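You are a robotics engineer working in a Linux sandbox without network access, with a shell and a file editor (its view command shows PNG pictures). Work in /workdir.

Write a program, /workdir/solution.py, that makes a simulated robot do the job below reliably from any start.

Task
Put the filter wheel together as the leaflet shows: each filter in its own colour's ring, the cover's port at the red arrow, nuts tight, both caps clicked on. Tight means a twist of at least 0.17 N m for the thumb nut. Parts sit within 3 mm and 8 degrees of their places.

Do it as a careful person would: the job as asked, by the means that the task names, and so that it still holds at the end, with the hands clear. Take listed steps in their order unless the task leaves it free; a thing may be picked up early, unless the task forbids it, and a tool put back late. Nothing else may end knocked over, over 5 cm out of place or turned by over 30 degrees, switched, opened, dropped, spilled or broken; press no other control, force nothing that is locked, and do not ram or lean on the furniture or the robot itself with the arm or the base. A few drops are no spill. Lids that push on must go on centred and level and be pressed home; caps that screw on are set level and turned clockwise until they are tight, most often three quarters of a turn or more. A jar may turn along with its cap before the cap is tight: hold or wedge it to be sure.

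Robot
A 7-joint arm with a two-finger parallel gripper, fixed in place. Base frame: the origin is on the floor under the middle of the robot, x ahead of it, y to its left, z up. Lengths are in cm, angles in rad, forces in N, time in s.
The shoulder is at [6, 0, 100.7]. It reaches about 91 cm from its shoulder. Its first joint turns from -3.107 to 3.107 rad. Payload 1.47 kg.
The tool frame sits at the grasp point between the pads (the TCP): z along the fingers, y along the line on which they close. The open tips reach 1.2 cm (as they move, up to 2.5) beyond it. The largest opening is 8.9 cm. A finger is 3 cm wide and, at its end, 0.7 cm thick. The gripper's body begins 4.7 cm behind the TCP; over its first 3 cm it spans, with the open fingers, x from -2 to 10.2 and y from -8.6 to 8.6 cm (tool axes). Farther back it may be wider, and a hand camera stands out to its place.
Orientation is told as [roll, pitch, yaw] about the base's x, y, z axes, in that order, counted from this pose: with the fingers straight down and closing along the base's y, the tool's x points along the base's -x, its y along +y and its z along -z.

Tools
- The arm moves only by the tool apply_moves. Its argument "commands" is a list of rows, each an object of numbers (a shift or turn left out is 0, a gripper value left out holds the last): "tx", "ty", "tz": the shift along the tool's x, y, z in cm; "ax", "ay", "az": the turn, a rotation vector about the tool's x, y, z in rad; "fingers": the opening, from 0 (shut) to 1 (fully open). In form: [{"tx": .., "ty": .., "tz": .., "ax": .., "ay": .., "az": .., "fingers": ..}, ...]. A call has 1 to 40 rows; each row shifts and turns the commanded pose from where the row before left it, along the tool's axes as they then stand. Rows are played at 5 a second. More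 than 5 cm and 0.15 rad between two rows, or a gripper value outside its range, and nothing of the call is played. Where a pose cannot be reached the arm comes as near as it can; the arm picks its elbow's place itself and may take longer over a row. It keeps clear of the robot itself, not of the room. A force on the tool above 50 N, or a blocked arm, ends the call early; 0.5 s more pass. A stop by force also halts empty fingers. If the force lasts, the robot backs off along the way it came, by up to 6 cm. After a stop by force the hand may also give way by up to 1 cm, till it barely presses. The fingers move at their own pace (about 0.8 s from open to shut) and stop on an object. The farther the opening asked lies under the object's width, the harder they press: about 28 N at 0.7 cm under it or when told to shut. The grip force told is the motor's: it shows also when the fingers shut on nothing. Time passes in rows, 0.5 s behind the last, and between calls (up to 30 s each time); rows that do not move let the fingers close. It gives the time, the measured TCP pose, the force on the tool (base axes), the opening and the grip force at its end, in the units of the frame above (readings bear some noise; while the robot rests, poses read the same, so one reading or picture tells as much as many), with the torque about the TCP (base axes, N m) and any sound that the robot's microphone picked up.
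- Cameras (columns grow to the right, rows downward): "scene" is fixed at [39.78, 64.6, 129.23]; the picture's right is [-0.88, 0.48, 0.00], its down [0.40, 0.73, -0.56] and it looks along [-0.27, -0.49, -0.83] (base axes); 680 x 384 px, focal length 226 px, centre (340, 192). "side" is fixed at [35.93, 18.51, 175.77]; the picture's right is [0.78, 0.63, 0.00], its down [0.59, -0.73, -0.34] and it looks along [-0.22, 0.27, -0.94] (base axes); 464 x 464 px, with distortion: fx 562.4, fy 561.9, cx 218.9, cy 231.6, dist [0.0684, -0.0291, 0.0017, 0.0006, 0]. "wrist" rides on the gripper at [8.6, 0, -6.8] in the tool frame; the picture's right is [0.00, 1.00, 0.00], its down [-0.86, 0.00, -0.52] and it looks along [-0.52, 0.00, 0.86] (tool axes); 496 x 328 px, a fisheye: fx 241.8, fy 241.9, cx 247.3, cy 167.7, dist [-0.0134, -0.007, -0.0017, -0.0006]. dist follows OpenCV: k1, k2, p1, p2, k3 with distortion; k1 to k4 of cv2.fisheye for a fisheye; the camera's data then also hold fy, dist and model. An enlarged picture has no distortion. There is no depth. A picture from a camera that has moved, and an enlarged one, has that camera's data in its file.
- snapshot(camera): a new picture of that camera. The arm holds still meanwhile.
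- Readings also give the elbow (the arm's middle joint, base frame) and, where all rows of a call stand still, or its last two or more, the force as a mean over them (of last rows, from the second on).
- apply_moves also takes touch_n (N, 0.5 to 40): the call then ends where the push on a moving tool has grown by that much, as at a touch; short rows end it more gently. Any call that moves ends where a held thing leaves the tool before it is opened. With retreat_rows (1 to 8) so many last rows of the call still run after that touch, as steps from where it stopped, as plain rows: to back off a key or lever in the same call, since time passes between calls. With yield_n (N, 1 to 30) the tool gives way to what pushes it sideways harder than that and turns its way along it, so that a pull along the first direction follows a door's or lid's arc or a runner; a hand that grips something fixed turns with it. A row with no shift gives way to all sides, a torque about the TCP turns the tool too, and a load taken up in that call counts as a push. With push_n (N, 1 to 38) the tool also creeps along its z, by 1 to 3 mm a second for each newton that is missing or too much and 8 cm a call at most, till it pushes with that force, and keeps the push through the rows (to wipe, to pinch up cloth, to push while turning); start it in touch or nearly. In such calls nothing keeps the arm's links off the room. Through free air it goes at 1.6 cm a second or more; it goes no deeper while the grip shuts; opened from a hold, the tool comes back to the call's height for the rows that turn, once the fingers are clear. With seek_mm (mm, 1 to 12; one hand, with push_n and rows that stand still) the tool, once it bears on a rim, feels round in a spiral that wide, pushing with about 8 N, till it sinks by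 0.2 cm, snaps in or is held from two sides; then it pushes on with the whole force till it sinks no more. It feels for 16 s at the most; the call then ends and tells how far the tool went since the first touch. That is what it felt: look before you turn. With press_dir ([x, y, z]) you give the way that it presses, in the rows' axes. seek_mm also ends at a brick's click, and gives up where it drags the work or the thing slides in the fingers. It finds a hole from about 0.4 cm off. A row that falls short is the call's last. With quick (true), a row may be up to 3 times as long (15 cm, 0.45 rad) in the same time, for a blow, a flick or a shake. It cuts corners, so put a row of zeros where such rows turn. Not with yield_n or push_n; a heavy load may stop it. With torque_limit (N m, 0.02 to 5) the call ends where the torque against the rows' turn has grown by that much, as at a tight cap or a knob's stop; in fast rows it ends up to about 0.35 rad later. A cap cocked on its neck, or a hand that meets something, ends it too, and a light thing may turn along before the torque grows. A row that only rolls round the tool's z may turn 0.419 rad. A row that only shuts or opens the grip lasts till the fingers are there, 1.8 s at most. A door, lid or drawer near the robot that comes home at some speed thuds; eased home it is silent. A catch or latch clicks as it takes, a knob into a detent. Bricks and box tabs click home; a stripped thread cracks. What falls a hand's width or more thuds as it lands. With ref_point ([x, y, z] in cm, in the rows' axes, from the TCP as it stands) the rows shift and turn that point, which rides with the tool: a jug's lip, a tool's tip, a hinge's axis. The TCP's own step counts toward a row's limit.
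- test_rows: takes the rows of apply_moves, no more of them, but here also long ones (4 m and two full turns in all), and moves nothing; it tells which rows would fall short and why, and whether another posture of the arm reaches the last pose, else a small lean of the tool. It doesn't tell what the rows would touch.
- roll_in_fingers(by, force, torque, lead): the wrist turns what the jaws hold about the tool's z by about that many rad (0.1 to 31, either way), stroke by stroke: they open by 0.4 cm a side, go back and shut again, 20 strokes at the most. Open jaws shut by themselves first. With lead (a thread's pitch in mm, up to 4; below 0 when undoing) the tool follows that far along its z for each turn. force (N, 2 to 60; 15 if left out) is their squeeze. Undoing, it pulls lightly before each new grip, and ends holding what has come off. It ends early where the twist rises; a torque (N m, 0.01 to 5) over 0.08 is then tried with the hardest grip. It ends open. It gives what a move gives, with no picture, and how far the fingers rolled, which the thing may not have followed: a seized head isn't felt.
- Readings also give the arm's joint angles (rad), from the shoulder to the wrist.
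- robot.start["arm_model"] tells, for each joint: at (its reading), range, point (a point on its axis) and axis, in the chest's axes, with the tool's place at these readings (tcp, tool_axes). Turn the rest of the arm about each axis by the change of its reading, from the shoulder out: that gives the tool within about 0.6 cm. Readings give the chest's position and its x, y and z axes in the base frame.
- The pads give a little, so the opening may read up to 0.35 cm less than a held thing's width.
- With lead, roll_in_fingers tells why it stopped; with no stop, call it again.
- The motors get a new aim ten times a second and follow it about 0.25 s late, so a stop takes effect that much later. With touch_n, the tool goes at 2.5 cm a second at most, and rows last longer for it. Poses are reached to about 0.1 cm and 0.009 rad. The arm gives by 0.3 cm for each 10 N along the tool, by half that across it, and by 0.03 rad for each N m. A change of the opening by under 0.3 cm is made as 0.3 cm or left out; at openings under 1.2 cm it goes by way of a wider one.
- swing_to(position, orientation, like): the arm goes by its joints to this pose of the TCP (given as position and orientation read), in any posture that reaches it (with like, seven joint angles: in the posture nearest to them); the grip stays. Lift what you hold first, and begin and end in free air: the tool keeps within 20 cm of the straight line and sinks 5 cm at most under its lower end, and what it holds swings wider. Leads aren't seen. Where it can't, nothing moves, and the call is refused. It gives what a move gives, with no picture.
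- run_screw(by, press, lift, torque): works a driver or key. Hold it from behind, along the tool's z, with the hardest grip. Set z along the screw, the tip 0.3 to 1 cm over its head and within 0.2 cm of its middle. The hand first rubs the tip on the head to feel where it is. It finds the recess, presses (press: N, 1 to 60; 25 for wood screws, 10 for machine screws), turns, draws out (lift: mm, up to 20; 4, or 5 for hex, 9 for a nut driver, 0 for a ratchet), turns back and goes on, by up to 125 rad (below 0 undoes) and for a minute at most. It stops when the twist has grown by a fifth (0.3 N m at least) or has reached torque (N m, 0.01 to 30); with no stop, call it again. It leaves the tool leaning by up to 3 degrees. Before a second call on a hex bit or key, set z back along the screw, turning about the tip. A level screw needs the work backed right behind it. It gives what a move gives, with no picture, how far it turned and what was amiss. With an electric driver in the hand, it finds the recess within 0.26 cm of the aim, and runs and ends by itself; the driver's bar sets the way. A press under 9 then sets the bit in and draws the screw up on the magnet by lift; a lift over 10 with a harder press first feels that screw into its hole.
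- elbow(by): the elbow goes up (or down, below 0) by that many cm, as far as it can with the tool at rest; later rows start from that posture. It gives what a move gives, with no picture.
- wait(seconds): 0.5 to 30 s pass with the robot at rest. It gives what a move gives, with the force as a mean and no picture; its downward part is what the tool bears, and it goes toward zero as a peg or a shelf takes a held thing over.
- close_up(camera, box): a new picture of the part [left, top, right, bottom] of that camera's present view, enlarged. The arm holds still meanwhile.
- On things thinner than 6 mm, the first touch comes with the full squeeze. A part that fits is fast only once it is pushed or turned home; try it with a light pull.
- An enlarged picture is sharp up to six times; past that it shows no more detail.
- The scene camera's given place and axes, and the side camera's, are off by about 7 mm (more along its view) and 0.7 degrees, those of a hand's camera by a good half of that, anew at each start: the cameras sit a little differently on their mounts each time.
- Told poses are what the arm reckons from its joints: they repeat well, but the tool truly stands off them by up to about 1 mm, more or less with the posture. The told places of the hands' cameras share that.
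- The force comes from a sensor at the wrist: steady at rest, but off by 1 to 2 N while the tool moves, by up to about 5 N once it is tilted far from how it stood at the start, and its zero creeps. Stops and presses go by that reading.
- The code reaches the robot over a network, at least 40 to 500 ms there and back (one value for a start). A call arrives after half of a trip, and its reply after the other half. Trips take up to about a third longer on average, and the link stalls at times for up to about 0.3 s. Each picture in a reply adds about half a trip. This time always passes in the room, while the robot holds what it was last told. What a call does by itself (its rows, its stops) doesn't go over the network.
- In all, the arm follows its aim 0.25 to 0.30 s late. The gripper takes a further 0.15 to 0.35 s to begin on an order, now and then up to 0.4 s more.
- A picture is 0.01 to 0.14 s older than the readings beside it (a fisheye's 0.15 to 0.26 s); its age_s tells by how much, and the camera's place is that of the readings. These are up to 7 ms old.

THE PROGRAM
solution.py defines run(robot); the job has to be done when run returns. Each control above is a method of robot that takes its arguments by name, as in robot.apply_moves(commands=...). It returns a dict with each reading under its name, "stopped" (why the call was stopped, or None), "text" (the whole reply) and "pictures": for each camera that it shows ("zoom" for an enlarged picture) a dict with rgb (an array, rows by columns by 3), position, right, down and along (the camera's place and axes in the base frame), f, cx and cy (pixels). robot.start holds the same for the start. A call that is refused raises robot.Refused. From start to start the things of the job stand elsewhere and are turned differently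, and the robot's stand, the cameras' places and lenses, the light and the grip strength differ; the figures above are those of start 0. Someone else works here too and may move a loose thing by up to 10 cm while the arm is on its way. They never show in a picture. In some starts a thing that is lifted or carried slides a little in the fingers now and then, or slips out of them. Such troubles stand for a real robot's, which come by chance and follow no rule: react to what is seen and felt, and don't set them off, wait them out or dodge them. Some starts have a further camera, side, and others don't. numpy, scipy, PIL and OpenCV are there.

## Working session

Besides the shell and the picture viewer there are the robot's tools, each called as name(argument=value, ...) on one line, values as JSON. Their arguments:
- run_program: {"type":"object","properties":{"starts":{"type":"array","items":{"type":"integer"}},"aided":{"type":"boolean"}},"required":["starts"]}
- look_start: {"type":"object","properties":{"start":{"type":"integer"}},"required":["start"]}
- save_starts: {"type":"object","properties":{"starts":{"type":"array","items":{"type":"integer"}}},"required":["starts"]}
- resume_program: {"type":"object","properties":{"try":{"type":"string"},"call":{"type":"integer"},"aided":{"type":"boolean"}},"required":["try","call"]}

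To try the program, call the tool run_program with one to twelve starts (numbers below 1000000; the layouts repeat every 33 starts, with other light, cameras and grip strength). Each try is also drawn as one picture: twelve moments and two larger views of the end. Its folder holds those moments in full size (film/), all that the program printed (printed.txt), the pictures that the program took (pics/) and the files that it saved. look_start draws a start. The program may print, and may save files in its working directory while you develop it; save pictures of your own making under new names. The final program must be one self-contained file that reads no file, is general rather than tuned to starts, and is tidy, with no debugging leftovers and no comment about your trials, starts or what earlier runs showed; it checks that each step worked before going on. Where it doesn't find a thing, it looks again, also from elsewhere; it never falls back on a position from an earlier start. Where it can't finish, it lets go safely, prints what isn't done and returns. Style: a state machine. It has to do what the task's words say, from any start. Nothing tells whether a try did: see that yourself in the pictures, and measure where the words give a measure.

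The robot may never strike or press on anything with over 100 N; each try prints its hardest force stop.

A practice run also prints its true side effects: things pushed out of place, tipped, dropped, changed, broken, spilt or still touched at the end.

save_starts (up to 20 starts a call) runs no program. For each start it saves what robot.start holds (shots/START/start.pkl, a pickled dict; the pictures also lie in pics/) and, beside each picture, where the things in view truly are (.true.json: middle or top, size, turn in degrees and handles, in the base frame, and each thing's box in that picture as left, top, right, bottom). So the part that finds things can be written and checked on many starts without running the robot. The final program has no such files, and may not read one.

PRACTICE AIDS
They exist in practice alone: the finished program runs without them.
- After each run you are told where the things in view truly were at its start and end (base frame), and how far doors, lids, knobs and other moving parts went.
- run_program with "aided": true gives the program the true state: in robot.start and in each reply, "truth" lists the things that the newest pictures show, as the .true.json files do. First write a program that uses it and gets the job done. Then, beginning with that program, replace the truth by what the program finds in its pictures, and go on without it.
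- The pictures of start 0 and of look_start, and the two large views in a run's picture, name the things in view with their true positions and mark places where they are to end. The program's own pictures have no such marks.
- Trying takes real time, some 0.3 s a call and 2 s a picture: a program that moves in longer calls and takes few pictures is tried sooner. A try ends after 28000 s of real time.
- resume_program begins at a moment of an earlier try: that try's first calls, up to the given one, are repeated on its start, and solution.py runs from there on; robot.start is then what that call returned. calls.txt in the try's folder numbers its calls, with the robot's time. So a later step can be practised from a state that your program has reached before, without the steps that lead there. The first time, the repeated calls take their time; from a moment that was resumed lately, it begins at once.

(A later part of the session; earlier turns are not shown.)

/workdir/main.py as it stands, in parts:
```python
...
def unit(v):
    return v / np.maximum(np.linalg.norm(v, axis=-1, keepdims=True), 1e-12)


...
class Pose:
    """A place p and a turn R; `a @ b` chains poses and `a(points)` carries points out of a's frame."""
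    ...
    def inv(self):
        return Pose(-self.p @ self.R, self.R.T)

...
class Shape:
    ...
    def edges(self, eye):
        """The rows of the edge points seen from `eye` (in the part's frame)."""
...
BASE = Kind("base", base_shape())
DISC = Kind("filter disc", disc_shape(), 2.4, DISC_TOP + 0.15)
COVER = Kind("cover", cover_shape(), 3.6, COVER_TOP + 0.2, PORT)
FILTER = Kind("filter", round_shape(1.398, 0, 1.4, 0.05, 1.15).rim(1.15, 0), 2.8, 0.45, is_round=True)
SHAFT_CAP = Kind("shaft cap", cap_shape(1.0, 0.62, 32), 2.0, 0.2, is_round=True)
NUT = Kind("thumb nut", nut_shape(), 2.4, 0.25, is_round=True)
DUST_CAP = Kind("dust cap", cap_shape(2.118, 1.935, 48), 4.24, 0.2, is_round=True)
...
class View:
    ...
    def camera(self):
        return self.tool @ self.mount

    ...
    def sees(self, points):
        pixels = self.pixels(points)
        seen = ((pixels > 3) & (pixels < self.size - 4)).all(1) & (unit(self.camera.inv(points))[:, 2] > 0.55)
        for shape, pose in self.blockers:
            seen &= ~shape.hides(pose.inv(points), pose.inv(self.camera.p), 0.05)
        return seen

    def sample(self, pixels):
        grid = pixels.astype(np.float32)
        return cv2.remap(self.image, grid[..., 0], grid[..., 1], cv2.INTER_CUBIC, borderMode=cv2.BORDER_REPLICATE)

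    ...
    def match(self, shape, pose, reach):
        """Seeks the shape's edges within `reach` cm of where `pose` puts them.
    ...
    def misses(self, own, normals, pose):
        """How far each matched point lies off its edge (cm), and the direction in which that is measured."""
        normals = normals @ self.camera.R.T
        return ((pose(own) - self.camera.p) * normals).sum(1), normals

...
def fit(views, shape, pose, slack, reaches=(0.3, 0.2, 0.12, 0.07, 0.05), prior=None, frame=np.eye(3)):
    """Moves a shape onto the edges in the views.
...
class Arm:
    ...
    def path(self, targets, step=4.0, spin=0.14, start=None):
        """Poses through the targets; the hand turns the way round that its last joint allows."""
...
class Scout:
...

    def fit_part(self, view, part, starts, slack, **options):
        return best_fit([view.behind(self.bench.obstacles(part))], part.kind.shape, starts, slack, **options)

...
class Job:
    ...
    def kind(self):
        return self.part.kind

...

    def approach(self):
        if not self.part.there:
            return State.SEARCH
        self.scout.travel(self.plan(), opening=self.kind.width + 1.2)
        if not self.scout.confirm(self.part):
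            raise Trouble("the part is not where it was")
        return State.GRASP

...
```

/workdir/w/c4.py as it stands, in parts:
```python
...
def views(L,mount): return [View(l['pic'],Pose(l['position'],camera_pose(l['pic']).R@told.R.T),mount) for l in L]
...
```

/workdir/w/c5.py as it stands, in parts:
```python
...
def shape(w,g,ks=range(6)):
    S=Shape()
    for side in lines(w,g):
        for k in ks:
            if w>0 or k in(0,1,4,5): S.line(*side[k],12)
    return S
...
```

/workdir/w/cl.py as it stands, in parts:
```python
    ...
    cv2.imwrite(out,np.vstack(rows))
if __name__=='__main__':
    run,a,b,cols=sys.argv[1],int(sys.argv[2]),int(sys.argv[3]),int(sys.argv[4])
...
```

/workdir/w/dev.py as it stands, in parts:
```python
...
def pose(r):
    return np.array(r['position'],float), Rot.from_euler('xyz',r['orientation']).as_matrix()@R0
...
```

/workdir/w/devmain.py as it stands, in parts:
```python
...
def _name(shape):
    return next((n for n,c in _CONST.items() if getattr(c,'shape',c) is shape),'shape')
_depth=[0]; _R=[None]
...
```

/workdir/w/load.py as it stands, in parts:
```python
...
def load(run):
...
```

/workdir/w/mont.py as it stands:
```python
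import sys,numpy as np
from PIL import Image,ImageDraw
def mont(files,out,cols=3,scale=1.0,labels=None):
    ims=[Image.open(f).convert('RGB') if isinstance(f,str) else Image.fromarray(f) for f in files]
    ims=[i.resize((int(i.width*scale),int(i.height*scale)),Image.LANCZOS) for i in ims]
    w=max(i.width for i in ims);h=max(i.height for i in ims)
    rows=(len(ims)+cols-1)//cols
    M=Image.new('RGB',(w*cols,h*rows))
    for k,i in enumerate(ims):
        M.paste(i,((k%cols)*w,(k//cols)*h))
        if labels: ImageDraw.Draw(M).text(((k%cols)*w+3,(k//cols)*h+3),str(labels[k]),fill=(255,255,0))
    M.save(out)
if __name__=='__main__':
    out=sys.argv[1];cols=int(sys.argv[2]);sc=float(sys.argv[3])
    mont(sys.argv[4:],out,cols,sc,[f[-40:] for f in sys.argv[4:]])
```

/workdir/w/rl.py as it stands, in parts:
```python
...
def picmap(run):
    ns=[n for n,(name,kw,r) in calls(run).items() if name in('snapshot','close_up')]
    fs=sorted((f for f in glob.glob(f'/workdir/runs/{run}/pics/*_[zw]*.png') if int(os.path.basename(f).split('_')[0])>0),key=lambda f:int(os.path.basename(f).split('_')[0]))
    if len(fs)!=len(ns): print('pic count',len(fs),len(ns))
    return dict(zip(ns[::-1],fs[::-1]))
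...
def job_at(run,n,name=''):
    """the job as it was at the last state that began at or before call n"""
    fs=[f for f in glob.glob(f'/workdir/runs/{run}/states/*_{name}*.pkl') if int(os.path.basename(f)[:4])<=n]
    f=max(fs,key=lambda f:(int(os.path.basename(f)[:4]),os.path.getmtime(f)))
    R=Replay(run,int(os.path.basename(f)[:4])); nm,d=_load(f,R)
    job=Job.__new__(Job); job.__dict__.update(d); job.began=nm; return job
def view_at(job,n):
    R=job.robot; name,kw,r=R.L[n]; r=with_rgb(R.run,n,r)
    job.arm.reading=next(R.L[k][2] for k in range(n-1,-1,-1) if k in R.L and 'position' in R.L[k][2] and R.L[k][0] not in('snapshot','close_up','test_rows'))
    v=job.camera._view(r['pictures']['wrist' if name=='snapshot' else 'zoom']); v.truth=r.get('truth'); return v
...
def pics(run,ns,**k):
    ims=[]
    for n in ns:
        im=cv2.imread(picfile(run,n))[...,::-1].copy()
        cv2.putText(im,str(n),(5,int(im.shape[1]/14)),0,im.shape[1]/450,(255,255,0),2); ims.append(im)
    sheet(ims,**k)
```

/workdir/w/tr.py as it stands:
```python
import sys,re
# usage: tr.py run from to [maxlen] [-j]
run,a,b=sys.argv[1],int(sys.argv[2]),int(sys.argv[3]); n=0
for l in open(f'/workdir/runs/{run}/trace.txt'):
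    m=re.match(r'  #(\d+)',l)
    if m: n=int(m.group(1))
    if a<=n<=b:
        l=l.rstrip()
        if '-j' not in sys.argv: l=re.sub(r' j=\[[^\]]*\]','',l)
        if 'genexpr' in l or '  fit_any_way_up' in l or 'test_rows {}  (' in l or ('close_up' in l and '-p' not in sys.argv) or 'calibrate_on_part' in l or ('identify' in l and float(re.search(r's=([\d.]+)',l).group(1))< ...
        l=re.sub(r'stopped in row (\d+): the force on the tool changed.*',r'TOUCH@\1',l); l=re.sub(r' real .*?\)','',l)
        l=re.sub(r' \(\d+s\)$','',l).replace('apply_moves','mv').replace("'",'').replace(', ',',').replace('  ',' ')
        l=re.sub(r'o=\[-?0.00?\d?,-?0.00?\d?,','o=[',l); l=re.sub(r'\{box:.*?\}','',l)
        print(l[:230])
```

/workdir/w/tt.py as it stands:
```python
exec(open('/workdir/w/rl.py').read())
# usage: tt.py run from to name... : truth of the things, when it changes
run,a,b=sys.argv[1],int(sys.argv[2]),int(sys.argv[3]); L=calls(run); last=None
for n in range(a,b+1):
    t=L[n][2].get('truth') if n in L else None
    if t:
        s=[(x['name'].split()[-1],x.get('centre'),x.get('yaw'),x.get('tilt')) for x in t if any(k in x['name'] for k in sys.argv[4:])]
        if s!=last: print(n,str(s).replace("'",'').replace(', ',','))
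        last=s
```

```bash
cd /workdir; python3 w/tr.py 028_start175 56 62 -j | cut -c1-260; echo; python3 w/tr.py 028_start178 74 150 -j | cut -c1-240
```

```text
 #56 mv[6] t=115.5 p=[-12.25,35.37,88.51] o=[-2.0] F=[0.06,-0.25,-0.19] w=3.6/0.1 j=[ 2.67 -0.15 -0.62 2.43 -0.12 0.84 1. ] 
== APPROACH @56 [disc onto the shaft]
 #57 test_rows {} would fall short: row 3,4 (row 3: the arm would meet the robots body; short by 7.3 cm and 0.0 rad; another posture of the arm reaches the last pose)
 #58 test_rows {} would fall short: row 3,4 (row 3: the arm would meet the robots body; short by 7.3 cm and 0.0 rad; another posture of the arm reaches the last pose)
 #59 test_rows {} would fall short: row 3,4 (row 3: the arm would meet the robots body; short by 7.3 cm and 0.0 rad; another posture of the arm reaches the last pose)
 #60 test_rows {} would fall short: row 4,5 (row 4: the arm would meet the robots body; short by 7.3 cm and 0.0 rad; another posture of the arm reaches the last pose)
 #61 test_rows {} would fall short: row 4,5 (row 4: the arm would meet the robots body; short by 7.3 cm and 0.0 rad; another posture of the arm reaches the last pose)
 #62 mv[15] t=120.5 p=[18.33,44.45,106.6] o=[-1.836] F=[-0.6,0.3,-0.4] w=3.6/0.1 j=[ 2.5 -0.15 -1.12 1.82 -0.13 1.39 0.1 ] 

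 #74 test_rows {} would fall short: row 4,5,6 (row 4: the arm is stretched; short by 5.3 cm and 0.227 rad; no clear posture reaches the last pose from here)
 #75 mv[16] t=145.9 p=[29.23,39.67,106.69] o=[-2.099] F=[-0.2,0.3,-0.3] w=3.04/0.1 j=[-0.62 0.35 1.87 1.82 -0.34 1.43 0.27] 
 #76 swing_to[0] t=146.9 p=[29.27,39.69,106.7] o=[-2.103] F=[-0.1,0.4,-0.2] w=3.04/0.0 j=[-0.58 0.38 1.85 1.81 -0.37 1.45 0.3 ] 
 #77 test_rows {} would fall short: row 4,5,6,7 (row 4: the arm is stretched; short by 8.6 cm and 0.052 rad; no clear posture reaches the last pose from here)
 #78 test_rows {} would fall short: row 4,5,6,7 (row 4: the arm is stretched; short by 4.7 cm and 0.035 rad; no clear posture reaches the last pose from here)
 #79 test_rows {} would fall short: row 4,5,6,7 (row 4: the arm is stretched; short by 0.6 cm and 0.0 rad; no clear posture reaches the last pose from here)
 #80 test_rows {} would fall short: row 5,6,7 (row 5: the arm is stretched; short by 8.2 cm and 0.14 rad; no clear posture reaches the last pose from here)
 #81 test_rows {} would fall short: row 5,6,7 (row 5: the arm is stretched; short by 3.8 cm and 0.07 rad; no clear posture reaches the last pose from here)
!! TROUBLE no way to reach both the part and its seat
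== RECOVER @81 [shaft cap]
 #82 mv[4] t=149.5 p=[29.27,39.69,106.69] o=[-2.103] F=[-0.04,0.22,-0.2] w=3.04/0.0 j=[-0.58 0.38 1.85 1.81 -0.37 1.45 0.3 ] 
== APPROACH @82 [shaft cap]
== SEARCH @82 [shaft cap]
 #84 mv[9] t=152.2 p=[40.98,53.57,100.04] o=[-2.042] F=[0.57,0.42,-0.19] w=3.04/0.0 j=[ 0.47 0.83 1.02 1.04 -0.69 1.58 0.2 ] 
 #85 snapshot {} 
   any_way[1] shaft cap from [46.06 38.83 74.57] s=0.89 n=123 mid=[46.17 38.63 74.59] tilt=3.14
 #88 mv[10] t=164.7 p=[46.11,38.64,88.29] o=[-1.215] F=[-0.14,-0.03,-0.44] w=3.04/0.1 j=[-0.21 0.82 1.27 1.75 -0.83 1.23 -0.64] 
 #91 mv[17] t=169.2 p=[46.19,38.65,88.38] o=[-3.013] F=[0.17,0.17,-0.37] w=3.04/0.0 j=[-0.04 0.58 0.96 1.77 -0.54 1.07 0.99] 
   any_way[2] shaft cap from [46.17 38.63 74.59] s=0.89 n=244 mid=[46.24 38.7 74.64] tilt=3.13
== APPROACH @92 [shaft cap]
 #94 mv[6] t=186.8 p=[46.78,38.69,88.33] o=[-0.001,-0.103,-3.092] F=[0.02,0.06,0.03] w=3.04/0.0 j=[-0.  0.65 0.94 1.66 -0.48 1.18 1. ] 
   confirm SHAFT_CAP s=0.81 n=122 p=[46.22 38.69 75.19] yaw=-176.7 tilt=3.134
   confirm SHAFT_CAP s=0.81 n=122 p=[46.22 38.69 75.19] yaw=-176.7 tilt=3.134
== GRASP @95 [shaft cap]
 #96 mv[26] {touch_n: 5.0} t=193.7 p=[46.85,38.71,77.48] o=[-0.001,-0.103,-3.091] F=[-0.19,0.34,-0.07] w=3.04/0.1 j=[ 0.05 0.82 0.83 1.72 -0.62 0.98 1.07] 
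   confirm SHAFT_CAP s=0.58 n=122 p=[46.69 38.72 75.59] yaw=-176.8 tilt=3.134
   confirm SHAFT_CAP s=0.66 n=104 p=[45.78 39.29 75.19] yaw=-176.7 tilt=3.134
 #98 mv[11] {touch_n: 5.0} t=202.8 p=[46.4,39.34,76.82] o=[-0.001,-0.103,-3.092] F=[0.14,0.32,-0.34] w=3.04/0.0 j=[ 0.07 0.84 0.82 1.72 -0.63 0.97 1.09] 
 #99 mv[2] t=204.3 p=[46.4,39.34,76.82] o=[-0.001,-0.103,-3.092] F=[0.16,0.33,-0.35] w=0.92/0.0 j=[ 0.07 0.84 0.82 1.72 -0.63 0.97 1.09] 
!! TROUBLE the fingers did not close on the part
== RECOVER @99 [shaft cap]
 #100 mv[2] t=205.8 p=[46.4,39.34,76.83] o=[-0.001,-0.103,-3.092] F=[0.17,0.32,-0.35] w=3.0/0.1 j=[ 0.07 0.84 0.82 1.72 -0.63 0.97 1.09] 
 #101 mv[9] t=208.3 p=[46.36,39.34,88.28] o=[-0.002,-0.101,-3.094] F=[-0.33,0.27,-0.05] w=3.0/0.0 j=[ 0.01 0.66 0.95 1.66 -0.49 1.18 1.03] 
== APPROACH @101 [shaft cap]
 #103 mv[5] t=210.5 p=[46.35,39.34,88.27] o=[-0.002,-0.101,-3.093] F=[-0.26,0.48,-0.16] w=3.32/0.2 j=[ 0.01 0.66 0.95 1.66 -0.49 1.18 1.03] 
   confirm SHAFT_CAP s=0.48 n=122 p=[45.88 39.32 75.43] yaw=-176.7 tilt=3.134
   confirm SHAFT_CAP s=0.50 n=123 p=[46.19 39.68 75.21] yaw=-176.7 tilt=3.134
!! TROUBLE the part is not where it was
== RECOVER @104 [shaft cap]
 #105 mv[4] t=213.0 p=[46.35,39.34,88.27] o=[-0.002,-0.101,-3.093] F=[-0.27,0.48,-0.19] w=3.32/0.0 j=[ 0.01 0.66 0.95 1.66 -0.49 1.18 1.03] 
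== APPROACH @105 [shaft cap]
== SEARCH @105 [shaft cap]
 #107 mv[12] t=216.3 p=[45.84,39.31,100.01] o=[-2.211] F=[-0.24,0.07,-0.4] w=3.32/0.1 j=[-0.12 0.57 1.2  1.55 -0.54 1.39 0.2 ] 
 #108 snapshot {} 
   any_way[1] shaft cap from [53.65 40.25 74.57] s=1.00 n=64 mid=[53.7 40.16 74.66] tilt=0.00
 #111 mv[11] t=229.7 p=[53.68,40.14,88.32] o=[-1.344] F=[0.31,0.44,-0.05] w=3.32/0.1 j=[-0.01 0.93 1.11 1.41 -0.84 1.32 -0.66] 
 #114 mv[17] t=234.2 p=[53.69,40.14,88.31] o=[-3.138] F=[-0.04,0.33,0.03] w=3.32/0.0 j=[ 0.1  0.79 0.87 1.43 -0.62 1.21 1.03] 
   any_way[2] shaft cap from [53.7 40.16 74.66] s=0.86 n=244 mid=[53.68 40.2 74.64] tilt=3.14
== APPROACH @115 [shaft cap]
 #117 mv[7] t=256.3 p=[54.27,40.04,88.31] o=[-0.002,-0.098,2.891] F=[0.04,0.23,-0.51] w=3.32/0.0 j=[ 0.13 0.83 0.83 1.32 -0.52 1.29 1.2 ] 
   confirm SHAFT_CAP s=0.84 n=122 p=[53.69 40.19 75.23] yaw=-1.5 tilt=3.139
   confirm SHAFT_CAP s=0.84 n=122 p=[53.69 40.19 75.23] yaw=-1.5 tilt=3.139
== GRASP @118 [shaft cap]
 #119 mv[26] {touch_n: 5.0} t=263.2 p=[54.29,40.03,77.52] o=[0.0,-0.098,2.891] F=[0.23,0.31,-0.09] w=3.32/0.0 j=[ 0.15 0.97 0.76 1.4 -0.61 1.08 1.24] 
   confirm SHAFT_CAP s=0.86 n=122 p=[53.74 40.16 75.28] yaw=-1.5 tilt=3.139
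 #121 mv[7] {touch_n: 5.0} t=266.3 p=[54.32,40.08,76.9] o=[-0.002,-0.098,2.891] F=[0.16,0.22,-0.32] w=3.32/0.1 j=[ 0.15 0.98 0.75 1.4 -0.61 1.07 1.24] 
 #122 mv[2] t=268.0 p=[54.32,40.08,76.9] o=[-0.002,-0.098,2.891] F=[0.15,0.23,-0.35] w=1.96/24.4 j=[ 0.15 0.98 0.75 1.4 -0.61 1.07 1.24] 
 #123 mv[4] {touch_n: 7.0} t=269.5 p=[54.36,40.06,77.96] o=[-0.002,-0.096,2.892] F=[0.2,0.5,-0.5] w=1.96/24.6 j=[ 0.15 0.96 0.76 1.4 -0.6  1.09 1.24] 
== TURN_OVER @123 [shaft cap] hold=[-0.42 -0.  1.67] [-0.34 -3.02 0.02]
 #125 mv[30] t=277.8 p=[16.95,51.07,78.63] o=[-0.012,1.265,2.892] F=[1.0,-0.5,0.0] w=1.96/24.9 j=[ 1.42 0.99 0.5  1.56 -1.33 1.85 2.65] 
 #126 mv[14] {touch_n: 4.0} t=280.3 p=[16.98,51.09,76.83] o=[-0.009,1.264,2.895] F=[0.9,-0.7,1.0] w=1.96/24.5 j=[ 1.43 1.03 0.48 1.54 -1.34 1.83 2.67] [TOUCH@9
 #127 mv[2] t=281.8 p=[16.93,51.1,76.82] o=[-0.009,1.262,2.896] F=[0.67,-0.44,0.07] w=2.68/0.0 j=[ 1.43 1.03 0.48 1.54 -1.34 1.83 2.67] 
== RECOVER @127 [shaft cap]
 #128 mv[9] t=284.3 p=[16.94,51.09,88.3] o=[-0.009,1.264,2.896] F=[0.53,-0.53,0.32] w=2.68/0.1 j=[ 1.4  0.77 0.52 1.63 -1.27 1.89 2.53] 
== APPROACH @128 [shaft cap]
== SEARCH @128 [shaft cap]
 #130 mv[26] t=290.4 p=[18.31,50.81,100.03] o=[-1.642] F=[0.06,-0.14,-0.3] w=2.68/0.2 j=[ 0.81 0.19 0.57 1.75 -0.11 1.24 -0.09] 
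 #131 snapshot {} 
   any_way[1] shaft cap from [18.78 50.77 74.57] s=0.80 n=124 mid=[18.87 50.47 74.75] tilt=1.56
 #134 mv[12] t=304.4 p=[18.79,50.52,88.29] o=[-0.625] F=[0.24,0.37,-0.2] w=2.68/0.0 j=[ 0.72 0.32 0.66 1.96 -0.24 0.93 -1.03] 
 #137 mv[17] t=309.0 p=[18.85,50.45,88.32] o=[-2.423] F=[-0.05,0.17,-0.09] w=2.68/0.1 j=[ 0.93 0.28 0.41 1.97 -0.14 0.92 0.7 ] 
   any_way[2] shaft cap from [18.87 50.47 74.75] s=0.98 n=209 mid=[18.98 50.56 75.09] tilt=1.57
== APPROACH @138 [shaft cap]
 #140 mv[22] t=331.1 p=[17.68,50.87,88.34] o=[0.0,-0.25,-0.245] F=[0.26,0.27,-0.37] w=3.2/0.1 j=[ 0.82 0.36 0.69 1.92 -0.55 1.05 -1.11] 
   confirm SHAFT_CAP s=0.99 n=86 p=[19.49 50.45 75.12] yaw=75.5 tilt=1.571
== GRASP @141 [shaft cap]
 #142 mv[26] {touch_n: 5.0} t=337.3 p=[17.73,50.96,77.6] o=[-0.002,-0.25,-0.253] F=[0.37,0.05,-0.14] w=3.2/0.1 j=[ 0.9  0.56 0.58 1.96 -0.74 0.87 -0.94] 
   confirm SHAFT_CAP s=0.98 n=84 p=[19.51 50.45 75.09] yaw=75.6 tilt=1.571
 #144 mv[8] {touch_n: 5.0} t=340.4 p=[17.73,50.94,77.03] o=[0.0,-0.25,-0.253] F=[0.48,0.39,0.08] w=3.2/0.1 j=[ 0.9  0.58 0.57 1.96 -0.75 0.86 -0.94] 
 #145 mv[2] t=341.9 p=[17.74,50.94,77.04] o=[0.0,-0.25,-0.253] F=[0.47,0.33,0.09] w=2.0/25.6 j=[ 0.9  0.58 0.57 1.96 -0.75 0.86 -0.94] 
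 #146 mv[4] {touch_n: 7.0} t=343.4 p=[17.73,50.93,78.02] o=[0.0,-0.25,-0.253] F=[0.1,0.1,-0.2] w=2.0/25.8 j=[ 0.89 0.56 0.58 1.96 -0.74 0.88 -0.95] 
== TURN_OVER @146 [shaft cap] hold=[-1.3  0.  2.34] [ 0.34 -1.29 -0.44]
 #148 mv[35] t=353.7 p=[17.49,50.98,78.94] o=[-0.002,1.258,2.888] F=[0.3,-0.2,0.1] w=2.0/25.4 j=[ 1.75 0.9  0.03 1.58 -1.04 1.59 2.56] 
 #149 mv[15] {touch_n: 4.0} t=356.5 p=[17.5,50.94,76.74] o=[0.0,1.256,2.89] F=[0.6,-0.5,0.7] w=2.0/25.3 j=[ 1.75 0.95 0.02 1.56 -1.05 1.58 2.58] [TOUCH@10
 #150 mv[2] t=358.0 p=[17.51,50.94,76.73] o=[0.0,1.256,2.89] F=[0.68,-0.46,0.3] w=2.72/0.1 j=[ 1.75 0.95 0.02 1.56 -1.05 1.58 2.58] 
== RECOVER @150 [shaft cap]
```

```bash
cd /workdir; python3 w/tr.py 028_start178 5 40 | grep -v ' mv\[' | cut -c1-200; python3 - <<'E'
exec(open('/workdir/w/rl.py').read())
run='028_start178'
job=job_at(run,70)
for p in job.bench.parts: print(p.kind.name,p.pose.p,p.there)
print(job.bench.leaflet.p, np.degrees(job.bench.leaflet.yaw))
ks=[k for k in sorted(picmap(run)) if k<36]+[86,89,92,95,97,109,112,115]
pics(run,ks,cols=8,w=180)
E
```

```text
 #7 snapshot {} 
   find_height DISC s=0.85 n=587 p=[13.31 52.24 74.17] yaw=40.3 tilt=0.000
   find_height DISC s=0.93 n=587 p=[13.46 52.3 74.21] yaw=40.4 tilt=0.000
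   find_large BASE s=0.75 n=301 p=[36.87 53.02 73.78] yaw=-42.6 tilt=0.000
   find_large BASE s=0.82 n=292 p=[37.04 53.1 73.84] yaw=-42.7 tilt=0.000
   find_large COVER s=0.88 n=333 p=[24.35 75.19 74.08] yaw=-20.6 tilt=0.000
   find_large COVER s=0.95 n=333 p=[24.48 75.27 74.07] yaw=-20.5 tilt=0.000
   identify SHAFT_CAP s=0.79 n=86 p=[55.87 76.52 74.21] yaw=0.0 tilt=0.000
   identify SHAFT_CAP s=0.96 n=84 p=[45.91 38.6 74.2 ] yaw=-0.0 tilt=0.000
   identify FILTER s=0.98 n=125 p=[52.11 35.02 74.2 ] yaw=-0.0 tilt=0.000
   identify FILTER s=1.00 n=103 p=[31.04 40.46 74.21] yaw=-0.0 tilt=0.000
   identify FILTER s=1.00 n=69 p=[28.92 32.03 74.21] yaw=-0.0 tilt=0.000
 #20 snapshot {} 
   find_leaflet LEAFLET s=0.75 n=80 p=[64.54 70.  74.21] yaw=-44.3 tilt=0.000
   identify DUST_CAP s=0.98 n=82 p=[59.15 43.22 74.2 ] yaw=0.0 tilt=0.000
   identify FILTER s=0.86 n=121 p=[38.94 22.61 74.21] yaw=-0.0 tilt=0.000
   identify SHAFT_CAP s=0.97 n=61 p=[46.03 38.68 74.2 ] yaw=0.0 tilt=0.000
   identify FILTER s=0.97 n=120 p=[56.4 26.44 74.2 ] yaw=0.0 tilt=0.000
   identify FILTER s=0.96 n=124 p=[28.9 32.15 74.21] yaw=-0.0 tilt=0.000
   identify NUT s=0.96 n=123 p=[61.55 36.46 74.19] yaw=-0.0 tilt=0.000
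   identify FILTER s=0.68 n=124 p=[68.03 33.62 74.21] yaw=0.0 tilt=0.000
   identify NUT s=0.96 n=124 p=[67.99 33.6 74.19] yaw=0.0 tilt=0.000
 #30 snapshot {} 
   identify FILTER s=0.95 n=123 p=[46.15 18.3 74.21] yaw=-0.0 tilt=0.000
== READ_DISC @31 []
   confirm DISC s=0.96 n=587 p=[13.55 52.41 74.02] yaw=40.3 tilt=0.000
   circle_disc DISC s=0.95 n=587 p=[13.68 52.43 74.03] yaw=40.3 tilt=0.010
   circle_disc DISC s=0.96 n=587 p=[13.56 52.45 74.01] yaw=40.2 tilt=0.006
   circle_disc DISC s=0.96 n=584 p=[13.58 52.33 74.02] yaw=40.2 tilt=0.005
== READ_BASE @40 []
filter disc [37.22 53.21 78.47] True
base [37.17 53.2  74.07] True
cover [24.48 75.27 74.02] True
shaft cap [55.87 76.52 74.02] True
filter [52.11 35.02 74.02] True
filter [31.04 40.46 74.02] True
dust cap [59.15 43.22 74.02] True
filter [38.94 22.61 74.02] True
filter [56.4  26.44 74.02] True
filter [28.9  32.15 74.02] True
thumb nut [61.55 36.46 74.02] True
thumb nut [67.99 33.6  74.02] True
filter [46.15 18.3  74.02] True
[64.54 70.   74.21] -44.331946741476145
```

View /workdir/w/a.png

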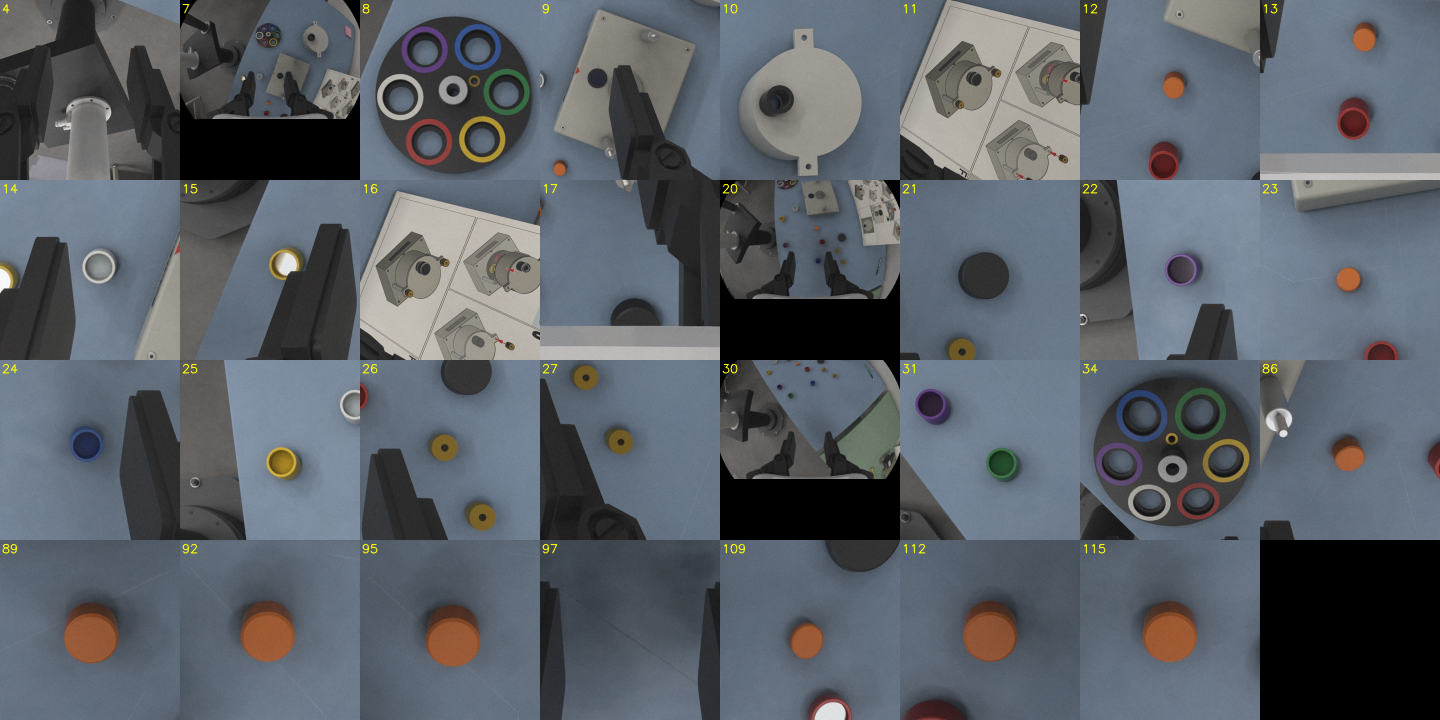

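```bash
cd /workdir; cat > w/e1.py <<'E'
exec(open('/workdir/w/rl.py').read())
import re
K=dict(BASE=BASE,DISC=DISC,COVER=COVER,FILTER=FILTER,SHAFT_CAP=SHAFT_CAP,NUT=NUT,DUST_CAP=DUST_CAP)
def strengths(view,shape,pose,reach=.15):
    rows = shape.edges(pose.inv(view.camera.p))
    own, tangents, chamfers, _ = rows[view.sees(pose(rows[:, 0]))].transpose(1, 0, 2)
    pixels = view.pixels(pose(own))
    along = unit(view.pixels(pose(own + 0.01 * tangents)) - pixels); across = along[:, ::-1] * [-1, 1]
    grain = np.median(np.linalg.norm(pose(own) - view.camera.p, axis=1)) / view.lens["f"]
    span = int(np.clip(reach / grain, 3, 40)); steps = np.arange(-span - 1.5, span + 1.6, 0.5)
    lines = pixels[:, None] + steps[:, None] * across[:, None]
    profile = sum(view.sample(lines + side * along[:, None]) for side in (-2, 0, 2)) / 3
    slope = np.linalg.norm(profile[:, 4:] - profile[:, :-4], axis=2) / 2
    before, here, after, steps = slope[:, :-2], slope[:, 1:-1], slope[:, 2:], steps[3:-3]
    merit = np.sqrt(here) * np.exp(-0.5 * (steps / (0.8 * span)) ** 2) * ((here >= before) & (here > after))
    return own,here[np.arange(len(own)), merit.argmax(1)],grain
def noise(view):
    im=view.image; return np.median(np.linalg.norm(im[::3,2::3][:,:im.shape[1]//3-1]-im[::3,:-2:3][:,:im.shape[1]//3-1],axis=2))/2
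if __name__=='__main__':
  for run,cases in (('028_start178',[(89,SHAFT_CAP,(46.24,38.7,74.04),0),(89,SHAFT_CAP,(46.24,38.7,74.04),1),(97,SHAFT_CAP,(45.78,39.29,74),1),(120,SHAFT_CAP,(53.74,40.16,74.08),0),(120,SHAFT_CAP,(53.74,40.16,74.08),1),(21,DUST_CAP,(59.15,43.22,74.2),0)]),):
    for n,k,p,flip in cases:
        job=job_at(run,n); v=view_at(job,n); pose=Pose(p)@(k.end_for_end if flip else Pose())
        r=fit([v],k.shape,pose,(.3,.3,.05,0,0,0)); own,h,g=strengths(v,k.shape,r.pose)
        print(n,k.name,flip,'s=%.2f n=%d grain %.3f noise %.2f'%(r.support,r.count,g,noise(v)),np.percentile(h,[10,25,50,75,90]))
E
python3 w/e1.py
```

```text
89 shaft cap 0 s=1.00 n=83 grain 0.014 noise 0.90 [ 8.5  10.56 15.94 19.89 21.15]
89 shaft cap 1 s=0.85 n=122 grain 0.014 noise 0.90 [ 1.25  2.45 10.69 17.48 20.94]
97 shaft cap 1 s=0.61 n=100 grain 0.009 noise 0.91 [1.23 1.51 1.85 2.35 3.09]
120 shaft cap 0 s=0.98 n=85 grain 0.008 noise 0.94 [ 3.93  4.76  8.61 16.27 20.78]
120 shaft cap 1 s=0.84 n=122 grain 0.008 noise 0.94 [ 1.76  3.61  5.57 14.38 18.49]
21 dust cap 0 s=0.78 n=82 grain 0.035 noise 0.90 [ 5.36 19.17 24.45 26.69 27.83]
```

```bash
cd /workdir; cat > w/e2.py <<'E'
exec(open('/workdir/w/e1.py').read().split("if __name__")[0])
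def hits(view,shape,pose):
    """per point in sight: miss (in tolerances) and strength/noise"""
    rows = shape.edges(pose.inv(view.camera.p))
    own, tangents, chamfers, _ = rows[view.sees(pose(rows[:, 0]))].transpose(1, 0, 2)
    if len(own)<3: return None
    o,n,w,seen=view.match(shape,pose,.15)
    grain = np.median(np.linalg.norm(pose(own) - view.camera.p, axis=1)) / view.lens["f"]
    x=w*np.hypot(0.008, 0.3 * grain) ** 2; here=np.sqrt(6*x/(1-x))
    g=np.linalg.norm(pose.p - view.camera.p) / view.lens["f"]
    return view.misses(o,n,pose)[0]/max(.035,.9*g),here,noise(view),seen
OUT=[]
def hook(f):
    def g(views,shape,*a,**k):
        _depth[0]+=1
        try: r=f(views,shape,*a,**k)
        finally: _depth[0]-=1
        if not _depth[0]:
            fr=sys._getframe(1); who=fr.f_code.co_name
            if who=='fit_part': fr=sys._getframe(2); who=fr.f_code.co_name
            if who=='confirm' and fr.f_locals.get('near'): who='confirm_near'
            OUT.append((RUN,JOB.robot.n,who,_name(shape),r.support,hits(views[0],shape,r.pose)))
        return r
    return g
fit=hook(fit); best_fit=hook(best_fit)
calls=functools.lru_cache(1)(calls)
for RUN in sys.argv[2:]:
    for f in sorted(glob.glob(f'/workdir/runs/{RUN}/states/*.pkl')):
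        n,name=int(os.path.basename(f)[:4]),os.path.basename(f)[5:-4]
        if name not in('approach','grasp','align','check','tighten'): continue
        JOB=job_at(RUN,n,name)
        try: getattr(JOB,name)()
        except (Trouble,AssertionError,KeyError) as e: pass
pickle.dump(OUT,open(sys.argv[1],'wb'))
E
export OMP_NUM_THREADS=1 OPENBLAS_NUM_THREADS=1
(time python3 w/e2.py w/e2a.pkl $(cd runs; ls -d 025_*) > w/e2a.log 2>&1) 2>&1 | grep real & (python3 w/e2.py w/e2b.pkl $(cd runs; ls -d 026_*) 028_start178 > w/e2b.log 2>&1); wait; tail -3 w/e2a.log w/e2b.log
```

```text
real	6m44.466stail: option used in invalid context -- 3
```

```bash
cd /workdir; cat w/e2a.log w/e2b.log | tail -5; cat > w/e3.py <<'E'
import pickle,numpy as np,collections
np.set_printoptions(precision=2,suppress=True,linewidth=200)
O=pickle.load(open('w/e2a.pkl','rb'))+pickle.load(open('w/e2b.pkl','rb'))
print(len(O)); N=collections.defaultdict(list)
for o in O:
    if o[5]: N[o[0]].append(o[5][2])
print({k[4:]:round(float(np.median(v)),2) for k,v in N.items()})
G=collections.defaultdict(list)
def sup(h,k):
    m,s,nz,seen=h; return np.sum((np.abs(m)<1)&(s>k*nz))/max(seen,20)
for run,n,who,name,s,h in O:
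    if h and h[3]>30: G[who,name].append((s,sup(h,2.5),sup(h,3.2),sup(h,4),run,n))
for k,v in sorted(G.items()):
    a=np.array([x[:4] for x in v]); ok=a[:,0]>.7
    print(k,len(v),'low',(~ok).sum(),*[np.percentile(a[ok,i],[0,5,50]) for i in range(4)] if ok.any() else '')
print('low ones')
for k,v in sorted(G.items()):
    if k[0].startswith('confirm'):
        print(k,[(x[4][9:],x[5],round(x[0],2),round(x[2],2)) for x in v if .45<x[0]<=.7 or (x[0]>.7 and x[2]<.55)])
E
python3 w/e3.py | sed 's/np.float64//g'
```

```text
2451
{'start116': 0.43, 'start117': 0.45, 'start118': 0.72, 'start119': 0.56, 'start122': 0.7, 'start124': 0.62, 'start126': 0.47, 'start127': 0.52, 'start129': 0.45, 'start131': 0.39, 'start88': 0.44, 'start99': 0.53, 'start133': 0.92, 'start134': 0.48, 'start135': 0.49, 'start136': 0.46, 'start137': 0.45, 'start138': 0.8, 'start139': 0.59, 'start141': 0.76, 'start143': 0.62, 'start144': 0.57, 'start145': 0.99, 'start156': 0.99, 'start178': 0.94}
('confirm', 'COVER') 27 low 0 [0.91 0.91 0.93] [0.91 0.91 0.93] [0.9  0.91 0.93] [0.89 0.91 0.93]
('confirm', 'DISC') 32 low 0 [0.85 0.85 0.97] [0.85 0.85 0.97] [0.85 0.85 0.97] [0.85 0.85 0.97]
('confirm', 'DUST_CAP') 35 low 3 [0.77 0.96 0.99] [0.77 0.95 0.99] [0.77 0.93 0.98] [0.77 0.93 0.98]
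('confirm', 'FILTER') 195 low 38 [0.75 0.88 0.97] [0.75 0.88 0.97] [0.75 0.88 0.97] [0.75 0.87 0.97]
('confirm', 'NUT') 81 low 7 [0.81 0.91 0.95] [0.8  0.91 0.95] [0.79 0.9  0.95] [0.78 0.89 0.94]
('confirm', 'SHAFT_CAP') 41 low 5 [0.81 0.83 0.99] [0.72 0.74 0.98] [0.72 0.73 0.98] [0.72 0.73 0.98]
('confirm_near', 'COVER') 28 low 2 [0.91 0.92 0.93] [0.91 0.91 0.93] [0.9  0.9  0.93] [0.86 0.89 0.93]
('confirm_near', 'DISC') 36 low 10 [0.87 0.87 0.89] [0.87 0.87 0.89] [0.86 0.87 0.89] [0.86 0.86 0.89]
('confirm_near', 'DUST_CAP') 31 low 0 [0.89 0.89 0.94] [0.89 0.89 0.94] [0.84 0.87 0.93] [0.79 0.8  0.92]
('confirm_near', 'FILTER') 159 low 9 [0.88 0.9  0.98] [0.86 0.9  0.98] [0.8  0.9  0.98] [0.79 0.9  0.98]
('confirm_near', 'NUT') 72 low 0 [0.93 0.95 0.98] [0.93 0.94 0.98] [0.93 0.94 0.98] [0.89 0.93 0.98]
('confirm_near', 'SHAFT_CAP') 35 low 2 [0.86 0.9  0.99] [0.73 0.74 0.99] [0.7  0.72 0.99] [0.66 0.71 0.98]
('find_on_seat', 'COVER') 24 low 0 [0.9  0.9  0.95] [0.89 0.9  0.94] [0.89 0.89 0.94] [0.88 0.89 0.94]
('find_on_seat', 'DISC') 25 low 0 [0.91 0.94 0.97] [0.91 0.94 0.97] [0.91 0.94 0.97] [0.91 0.93 0.97]
('find_on_seat', 'DUST_CAP') 26 low 0 [0.78 0.78 0.88] [0.78 0.78 0.87] [0.76 0.78 0.85] [0.74 0.76 0.84]
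('find_on_seat', 'FILTER') 145 low 0 [0.77 0.88 0.93] [0.77 0.88 0.93] [0.77 0.88 0.93] [0.77 0.87 0.93]
('find_on_seat', 'NUT') 237 low 0 [0.9  0.92 0.97] [0.9  0.92 0.97] [0.88 0.92 0.96] [0.88 0.91 0.96]
('find_on_seat', 'SHAFT_CAP') 28 low 0 [0.74 0.76 0.92] [0.74 0.76 0.91] [0.74 0.75 0.9 ] [0.74 0.74 0.89]
('measure_hold', 'COVER') 51 low 3 [0.93 0.94 0.97] [0.9  0.93 0.96] [0.88 0.91 0.96] [0.85 0.87 0.95]
('measure_hold', 'DISC') 53 low 2 [0.84 0.87 0.92] [0.84 0.87 0.92] [0.84 0.87 0.92] [0.83 0.86 0.92]
('measure_hold', 'DUST_CAP') 66 low 0 [0.78 0.8  0.84] [0.72 0.74 0.83] [0.67 0.72 0.81] [0.66 0.69 0.8 ]
('measure_hold', 'FILTER') 292 low 4 [0.88 0.91 0.98] [0.88 0.91 0.98] [0.87 0.91 0.98] [0.86 0.9  0.97]
('measure_hold', 'NUT') 96 low 0 [0.95 0.96 0.99] [0.95 0.96 0.99] [0.94 0.95 0.98] [0.91 0.95 0.98]
('measure_hold', 'SHAFT_CAP') 56 low 0 [0.77 0.83 0.9 ] [0.73 0.76 0.89] [0.7  0.73 0.86] [0.68 0.7  0.82]
('measure_seat', 'BASE') 50 low 0 [0.84 0.87 0.94] [0.84 0.87 0.94] [0.84 0.86 0.93] [0.83 0.85 0.93]
('measure_seat', 'COVER') 136 low 9 [0.71 0.75 0.91] [0.7  0.74 0.9 ] [0.69 0.73 0.9 ] [0.69 0.72 0.89]
('measure_seat', 'DISC') 338 low 0 [0.79 0.86 0.95] [0.79 0.86 0.95] [0.79 0.85 0.95] [0.78 0.84 0.94]
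low ones
('confirm', 'COVER') []
('confirm', 'DISC') []
('confirm', 'DUST_CAP') [('116', 331, (0.55), (0.55)), ('99', 289, (0.51), (0.51))]
('confirm', 'FILTER') [('116', 104, (0.52), (0.52)), ('116', 123, (0.51), (0.51)), ('116', 142, (0.45), (0.43)), ('116', 160, (0.45), (0.43)), ('116', 180, (0.53), (0.53)), ('117', 89, (0.56), (0.55)), ('117', 123, (0.54), (0.54)), ('117', 140, (0.55), (0.55)), ('117', 160, (0.54), (0.52)), ('118', 126, (0.48), (0.48)), ('118', 144, (0.48), (0.41)), ('118', 161, (0.46), (0.39)), ('118', 181, (0.61), (0.52)), ('118', 198, (0.55), (0.45)), ('131', 144, (0.52), (0.52)), ('131', 181, (0.53), (0.53)), ('99', 88, (0.56), (0.56)), ('99', 180, (0.59), (0.55)), ('133', 87, (0.6), (0.4)), ('133', 121, (0.54), (0.43)), ('133', 138, (0.54), (0.4)), ('133', 174, (0.46), (0.36)), ('134', 116, (0.56), (0.55)), ('136', 109, (0.46), (0.44)), ('136', 162, (0.51), (0.51)), ('136', 196, (0.47), (0.47)), ('138', 104, (0.62), (0.57)), ('138', 191, (0.55), (0.54)), ('143', 105, (0.61), (0.57)), ('143', 197, (0.51), (0.45)), ('144', 184, (0.52), (0.47)), ('156', 110, (0.58), (0.46)), ('156', 110, (0.62), (0.39))]
('confirm', 'NUT') [('143', 271, (0.52), (0.46))]
('confirm', 'SHAFT_CAP') [('116', 86, (0.51), (0.51)), ('178', 104, (0.48), (0.02)), ('178', 104, (0.5), (0.02))]
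('confirm_near', 'COVER') []
('confirm_near', 'DISC') []
('confirm_near', 'DUST_CAP') []
('confirm_near', 'FILTER') [('138', 143, (0.55), (0.09)), ('138', 143, (0.55), (0.09)), ('156', 112, (0.7), (0.41))]
('confirm_near', 'NUT') []
('confirm_near', 'SHAFT_CAP') [('178', 97, (0.58), (0.0)), ('178', 97, (0.66), (0.12))]
```

```bash
cd /workdir; python3 w/tr.py 028_start178 120 270 | grep -E 'any_way\[2|TURN_OVER|CARRY' | cut -c1-200; python3 w/tt.py 028_start178 120 270 'shaft' | cut -c1-100
```

```text
== TURN_OVER @123 [shaft cap] hold=[-0.42 -0.  1.67] [-0.34 -3.02 0.02]
   any_way[2] shaft cap from [18.87 50.47 74.75] s=0.98 n=209 mid=[18.98 50.56 75.09] tilt=1.57
== TURN_OVER @146 [shaft cap] hold=[-1.3  0.  2.34] [ 0.34 -1.29 -0.44]
   any_way[2] shaft cap from [19.07 50.52 74.61] s=0.87 n=244 mid=[19.04 50.53 74.62] tilt=3.14
== TURN_OVER @169 [shaft cap] hold=[-0.43 -0.  1.68] [ 2.92 -1.05 -0.15]
   any_way[2] shaft cap from [19.11 50.53 74.8 ] s=0.98 n=209 mid=[19.23 50.61 75.09] tilt=1.57
== TURN_OVER @192 [shaft cap] hold=[-1.29 -0.  2.32] [-0.01 -1.33 0.01]
   any_way[2] shaft cap from [19.9 50.3 74.61] s=0.89 n=244 mid=[19.87 50.3 74.63] tilt=3.14
== TURN_OVER @215 [shaft cap] hold=[-0.41 -0.  1.74] [ 2.07 -2.26 -0.1 ]
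   any_way[2] shaft cap from [19.89 50.54 74.73] s=0.97 n=209 mid=[19.97 50.59 75.08] tilt=1.57
== TURN_OVER @239 [shaft cap] hold=[-1.28 -0.  2.37] [ 0.35 -1.28 -0.45]
   any_way[2] shaft cap from [20.11 50.53 74.64] s=1.00 n=166 mid=[20.07 50.54 74.64] tilt=0.00
== CARRY @262 [shaft cap] hold=[-0.07 -0.  2.73] [ 0.01 0.  -2.27]
120 [(cap,[53.6,40.2,74.6],62.0,0)]
122 [(cap,[53.6,40.3,74.6],62.0,0)]
123 [(cap,[53.7,40.3,75.7],62.0,0)]
124 [(cap,[53.6,40.3,75.6],62.0,0)]
125 [(cap,[18.9,50.6,77.4],73.0,78)]
126 [(cap,[18.9,50.6,75.6],73.0,78)]
127 [(cap,[18.9,50.6,75.0],76.0,90)]
145 [(cap,[18.9,50.6,75.1],75.0,90)]
146 [(cap,[18.9,50.6,76.1],75.0,90)]
148 [(cap,[19.2,50.5,77.5],-125.0,3)]
149 [(cap,[19.2,50.5,75.3],-125.0,3)]
150 [(cap,[19.0,50.5,74.6],-125.0,0)]
168 [(cap,[19.0,50.6,74.6],-125.0,0)]
169 [(cap,[19.0,50.6,75.6],-125.0,0)]
171 [(cap,[19.3,50.5,77.6],76.0,78)]
172 [(cap,[19.3,50.5,75.6],76.0,78)]
173 [(cap,[19.1,50.6,75.0],76.0,90)]
192 [(cap,[19.1,50.6,76.0],76.0,90)]
194 [(cap,[19.6,50.5,77.5],-100.0,4)]
195 [(cap,[19.5,50.5,75.4],-100.0,4)]
196 [(cap,[19.8,50.3,74.6],-99.0,0)]
215 [(cap,[19.8,50.4,75.6],-98.0,0)]
216 [(cap,[19.8,50.4,75.6],-99.0,0)]
217 [(cap,[20.2,50.3,77.6],146.0,78)]
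218 [(cap,[20.2,50.3,75.6],146.0,78)]
219 [(cap,[19.9,50.6,75.0],-107.0,90)]
238 [(cap,[19.9,50.6,75.2],157.0,90)]
239 [(cap,[19.9,50.6,76.1],148.0,90)]
240 [(cap,[19.9,50.6,76.1],155.0,90)]
241 [(cap,[20.2,50.5,77.6],-16.0,3)]
242 [(cap,[20.2,50.5,75.4],-16.0,3)]
243 [(cap,[20.0,50.5,74.6],-15.0,0)]
262 [(cap,[20.0,50.5,75.7],-15.0,0)]
263 [(cap,[37.1,53.3,84.5],-18.0,0)]
265 [(cap,[37.1,53.3,83.2],-18.0,0)]
267 [(cap,[37.1,53.3,82.2],-18.0,0)]
270 [(cap,[37.1,53.2,82.2],-18.0,0)]
```

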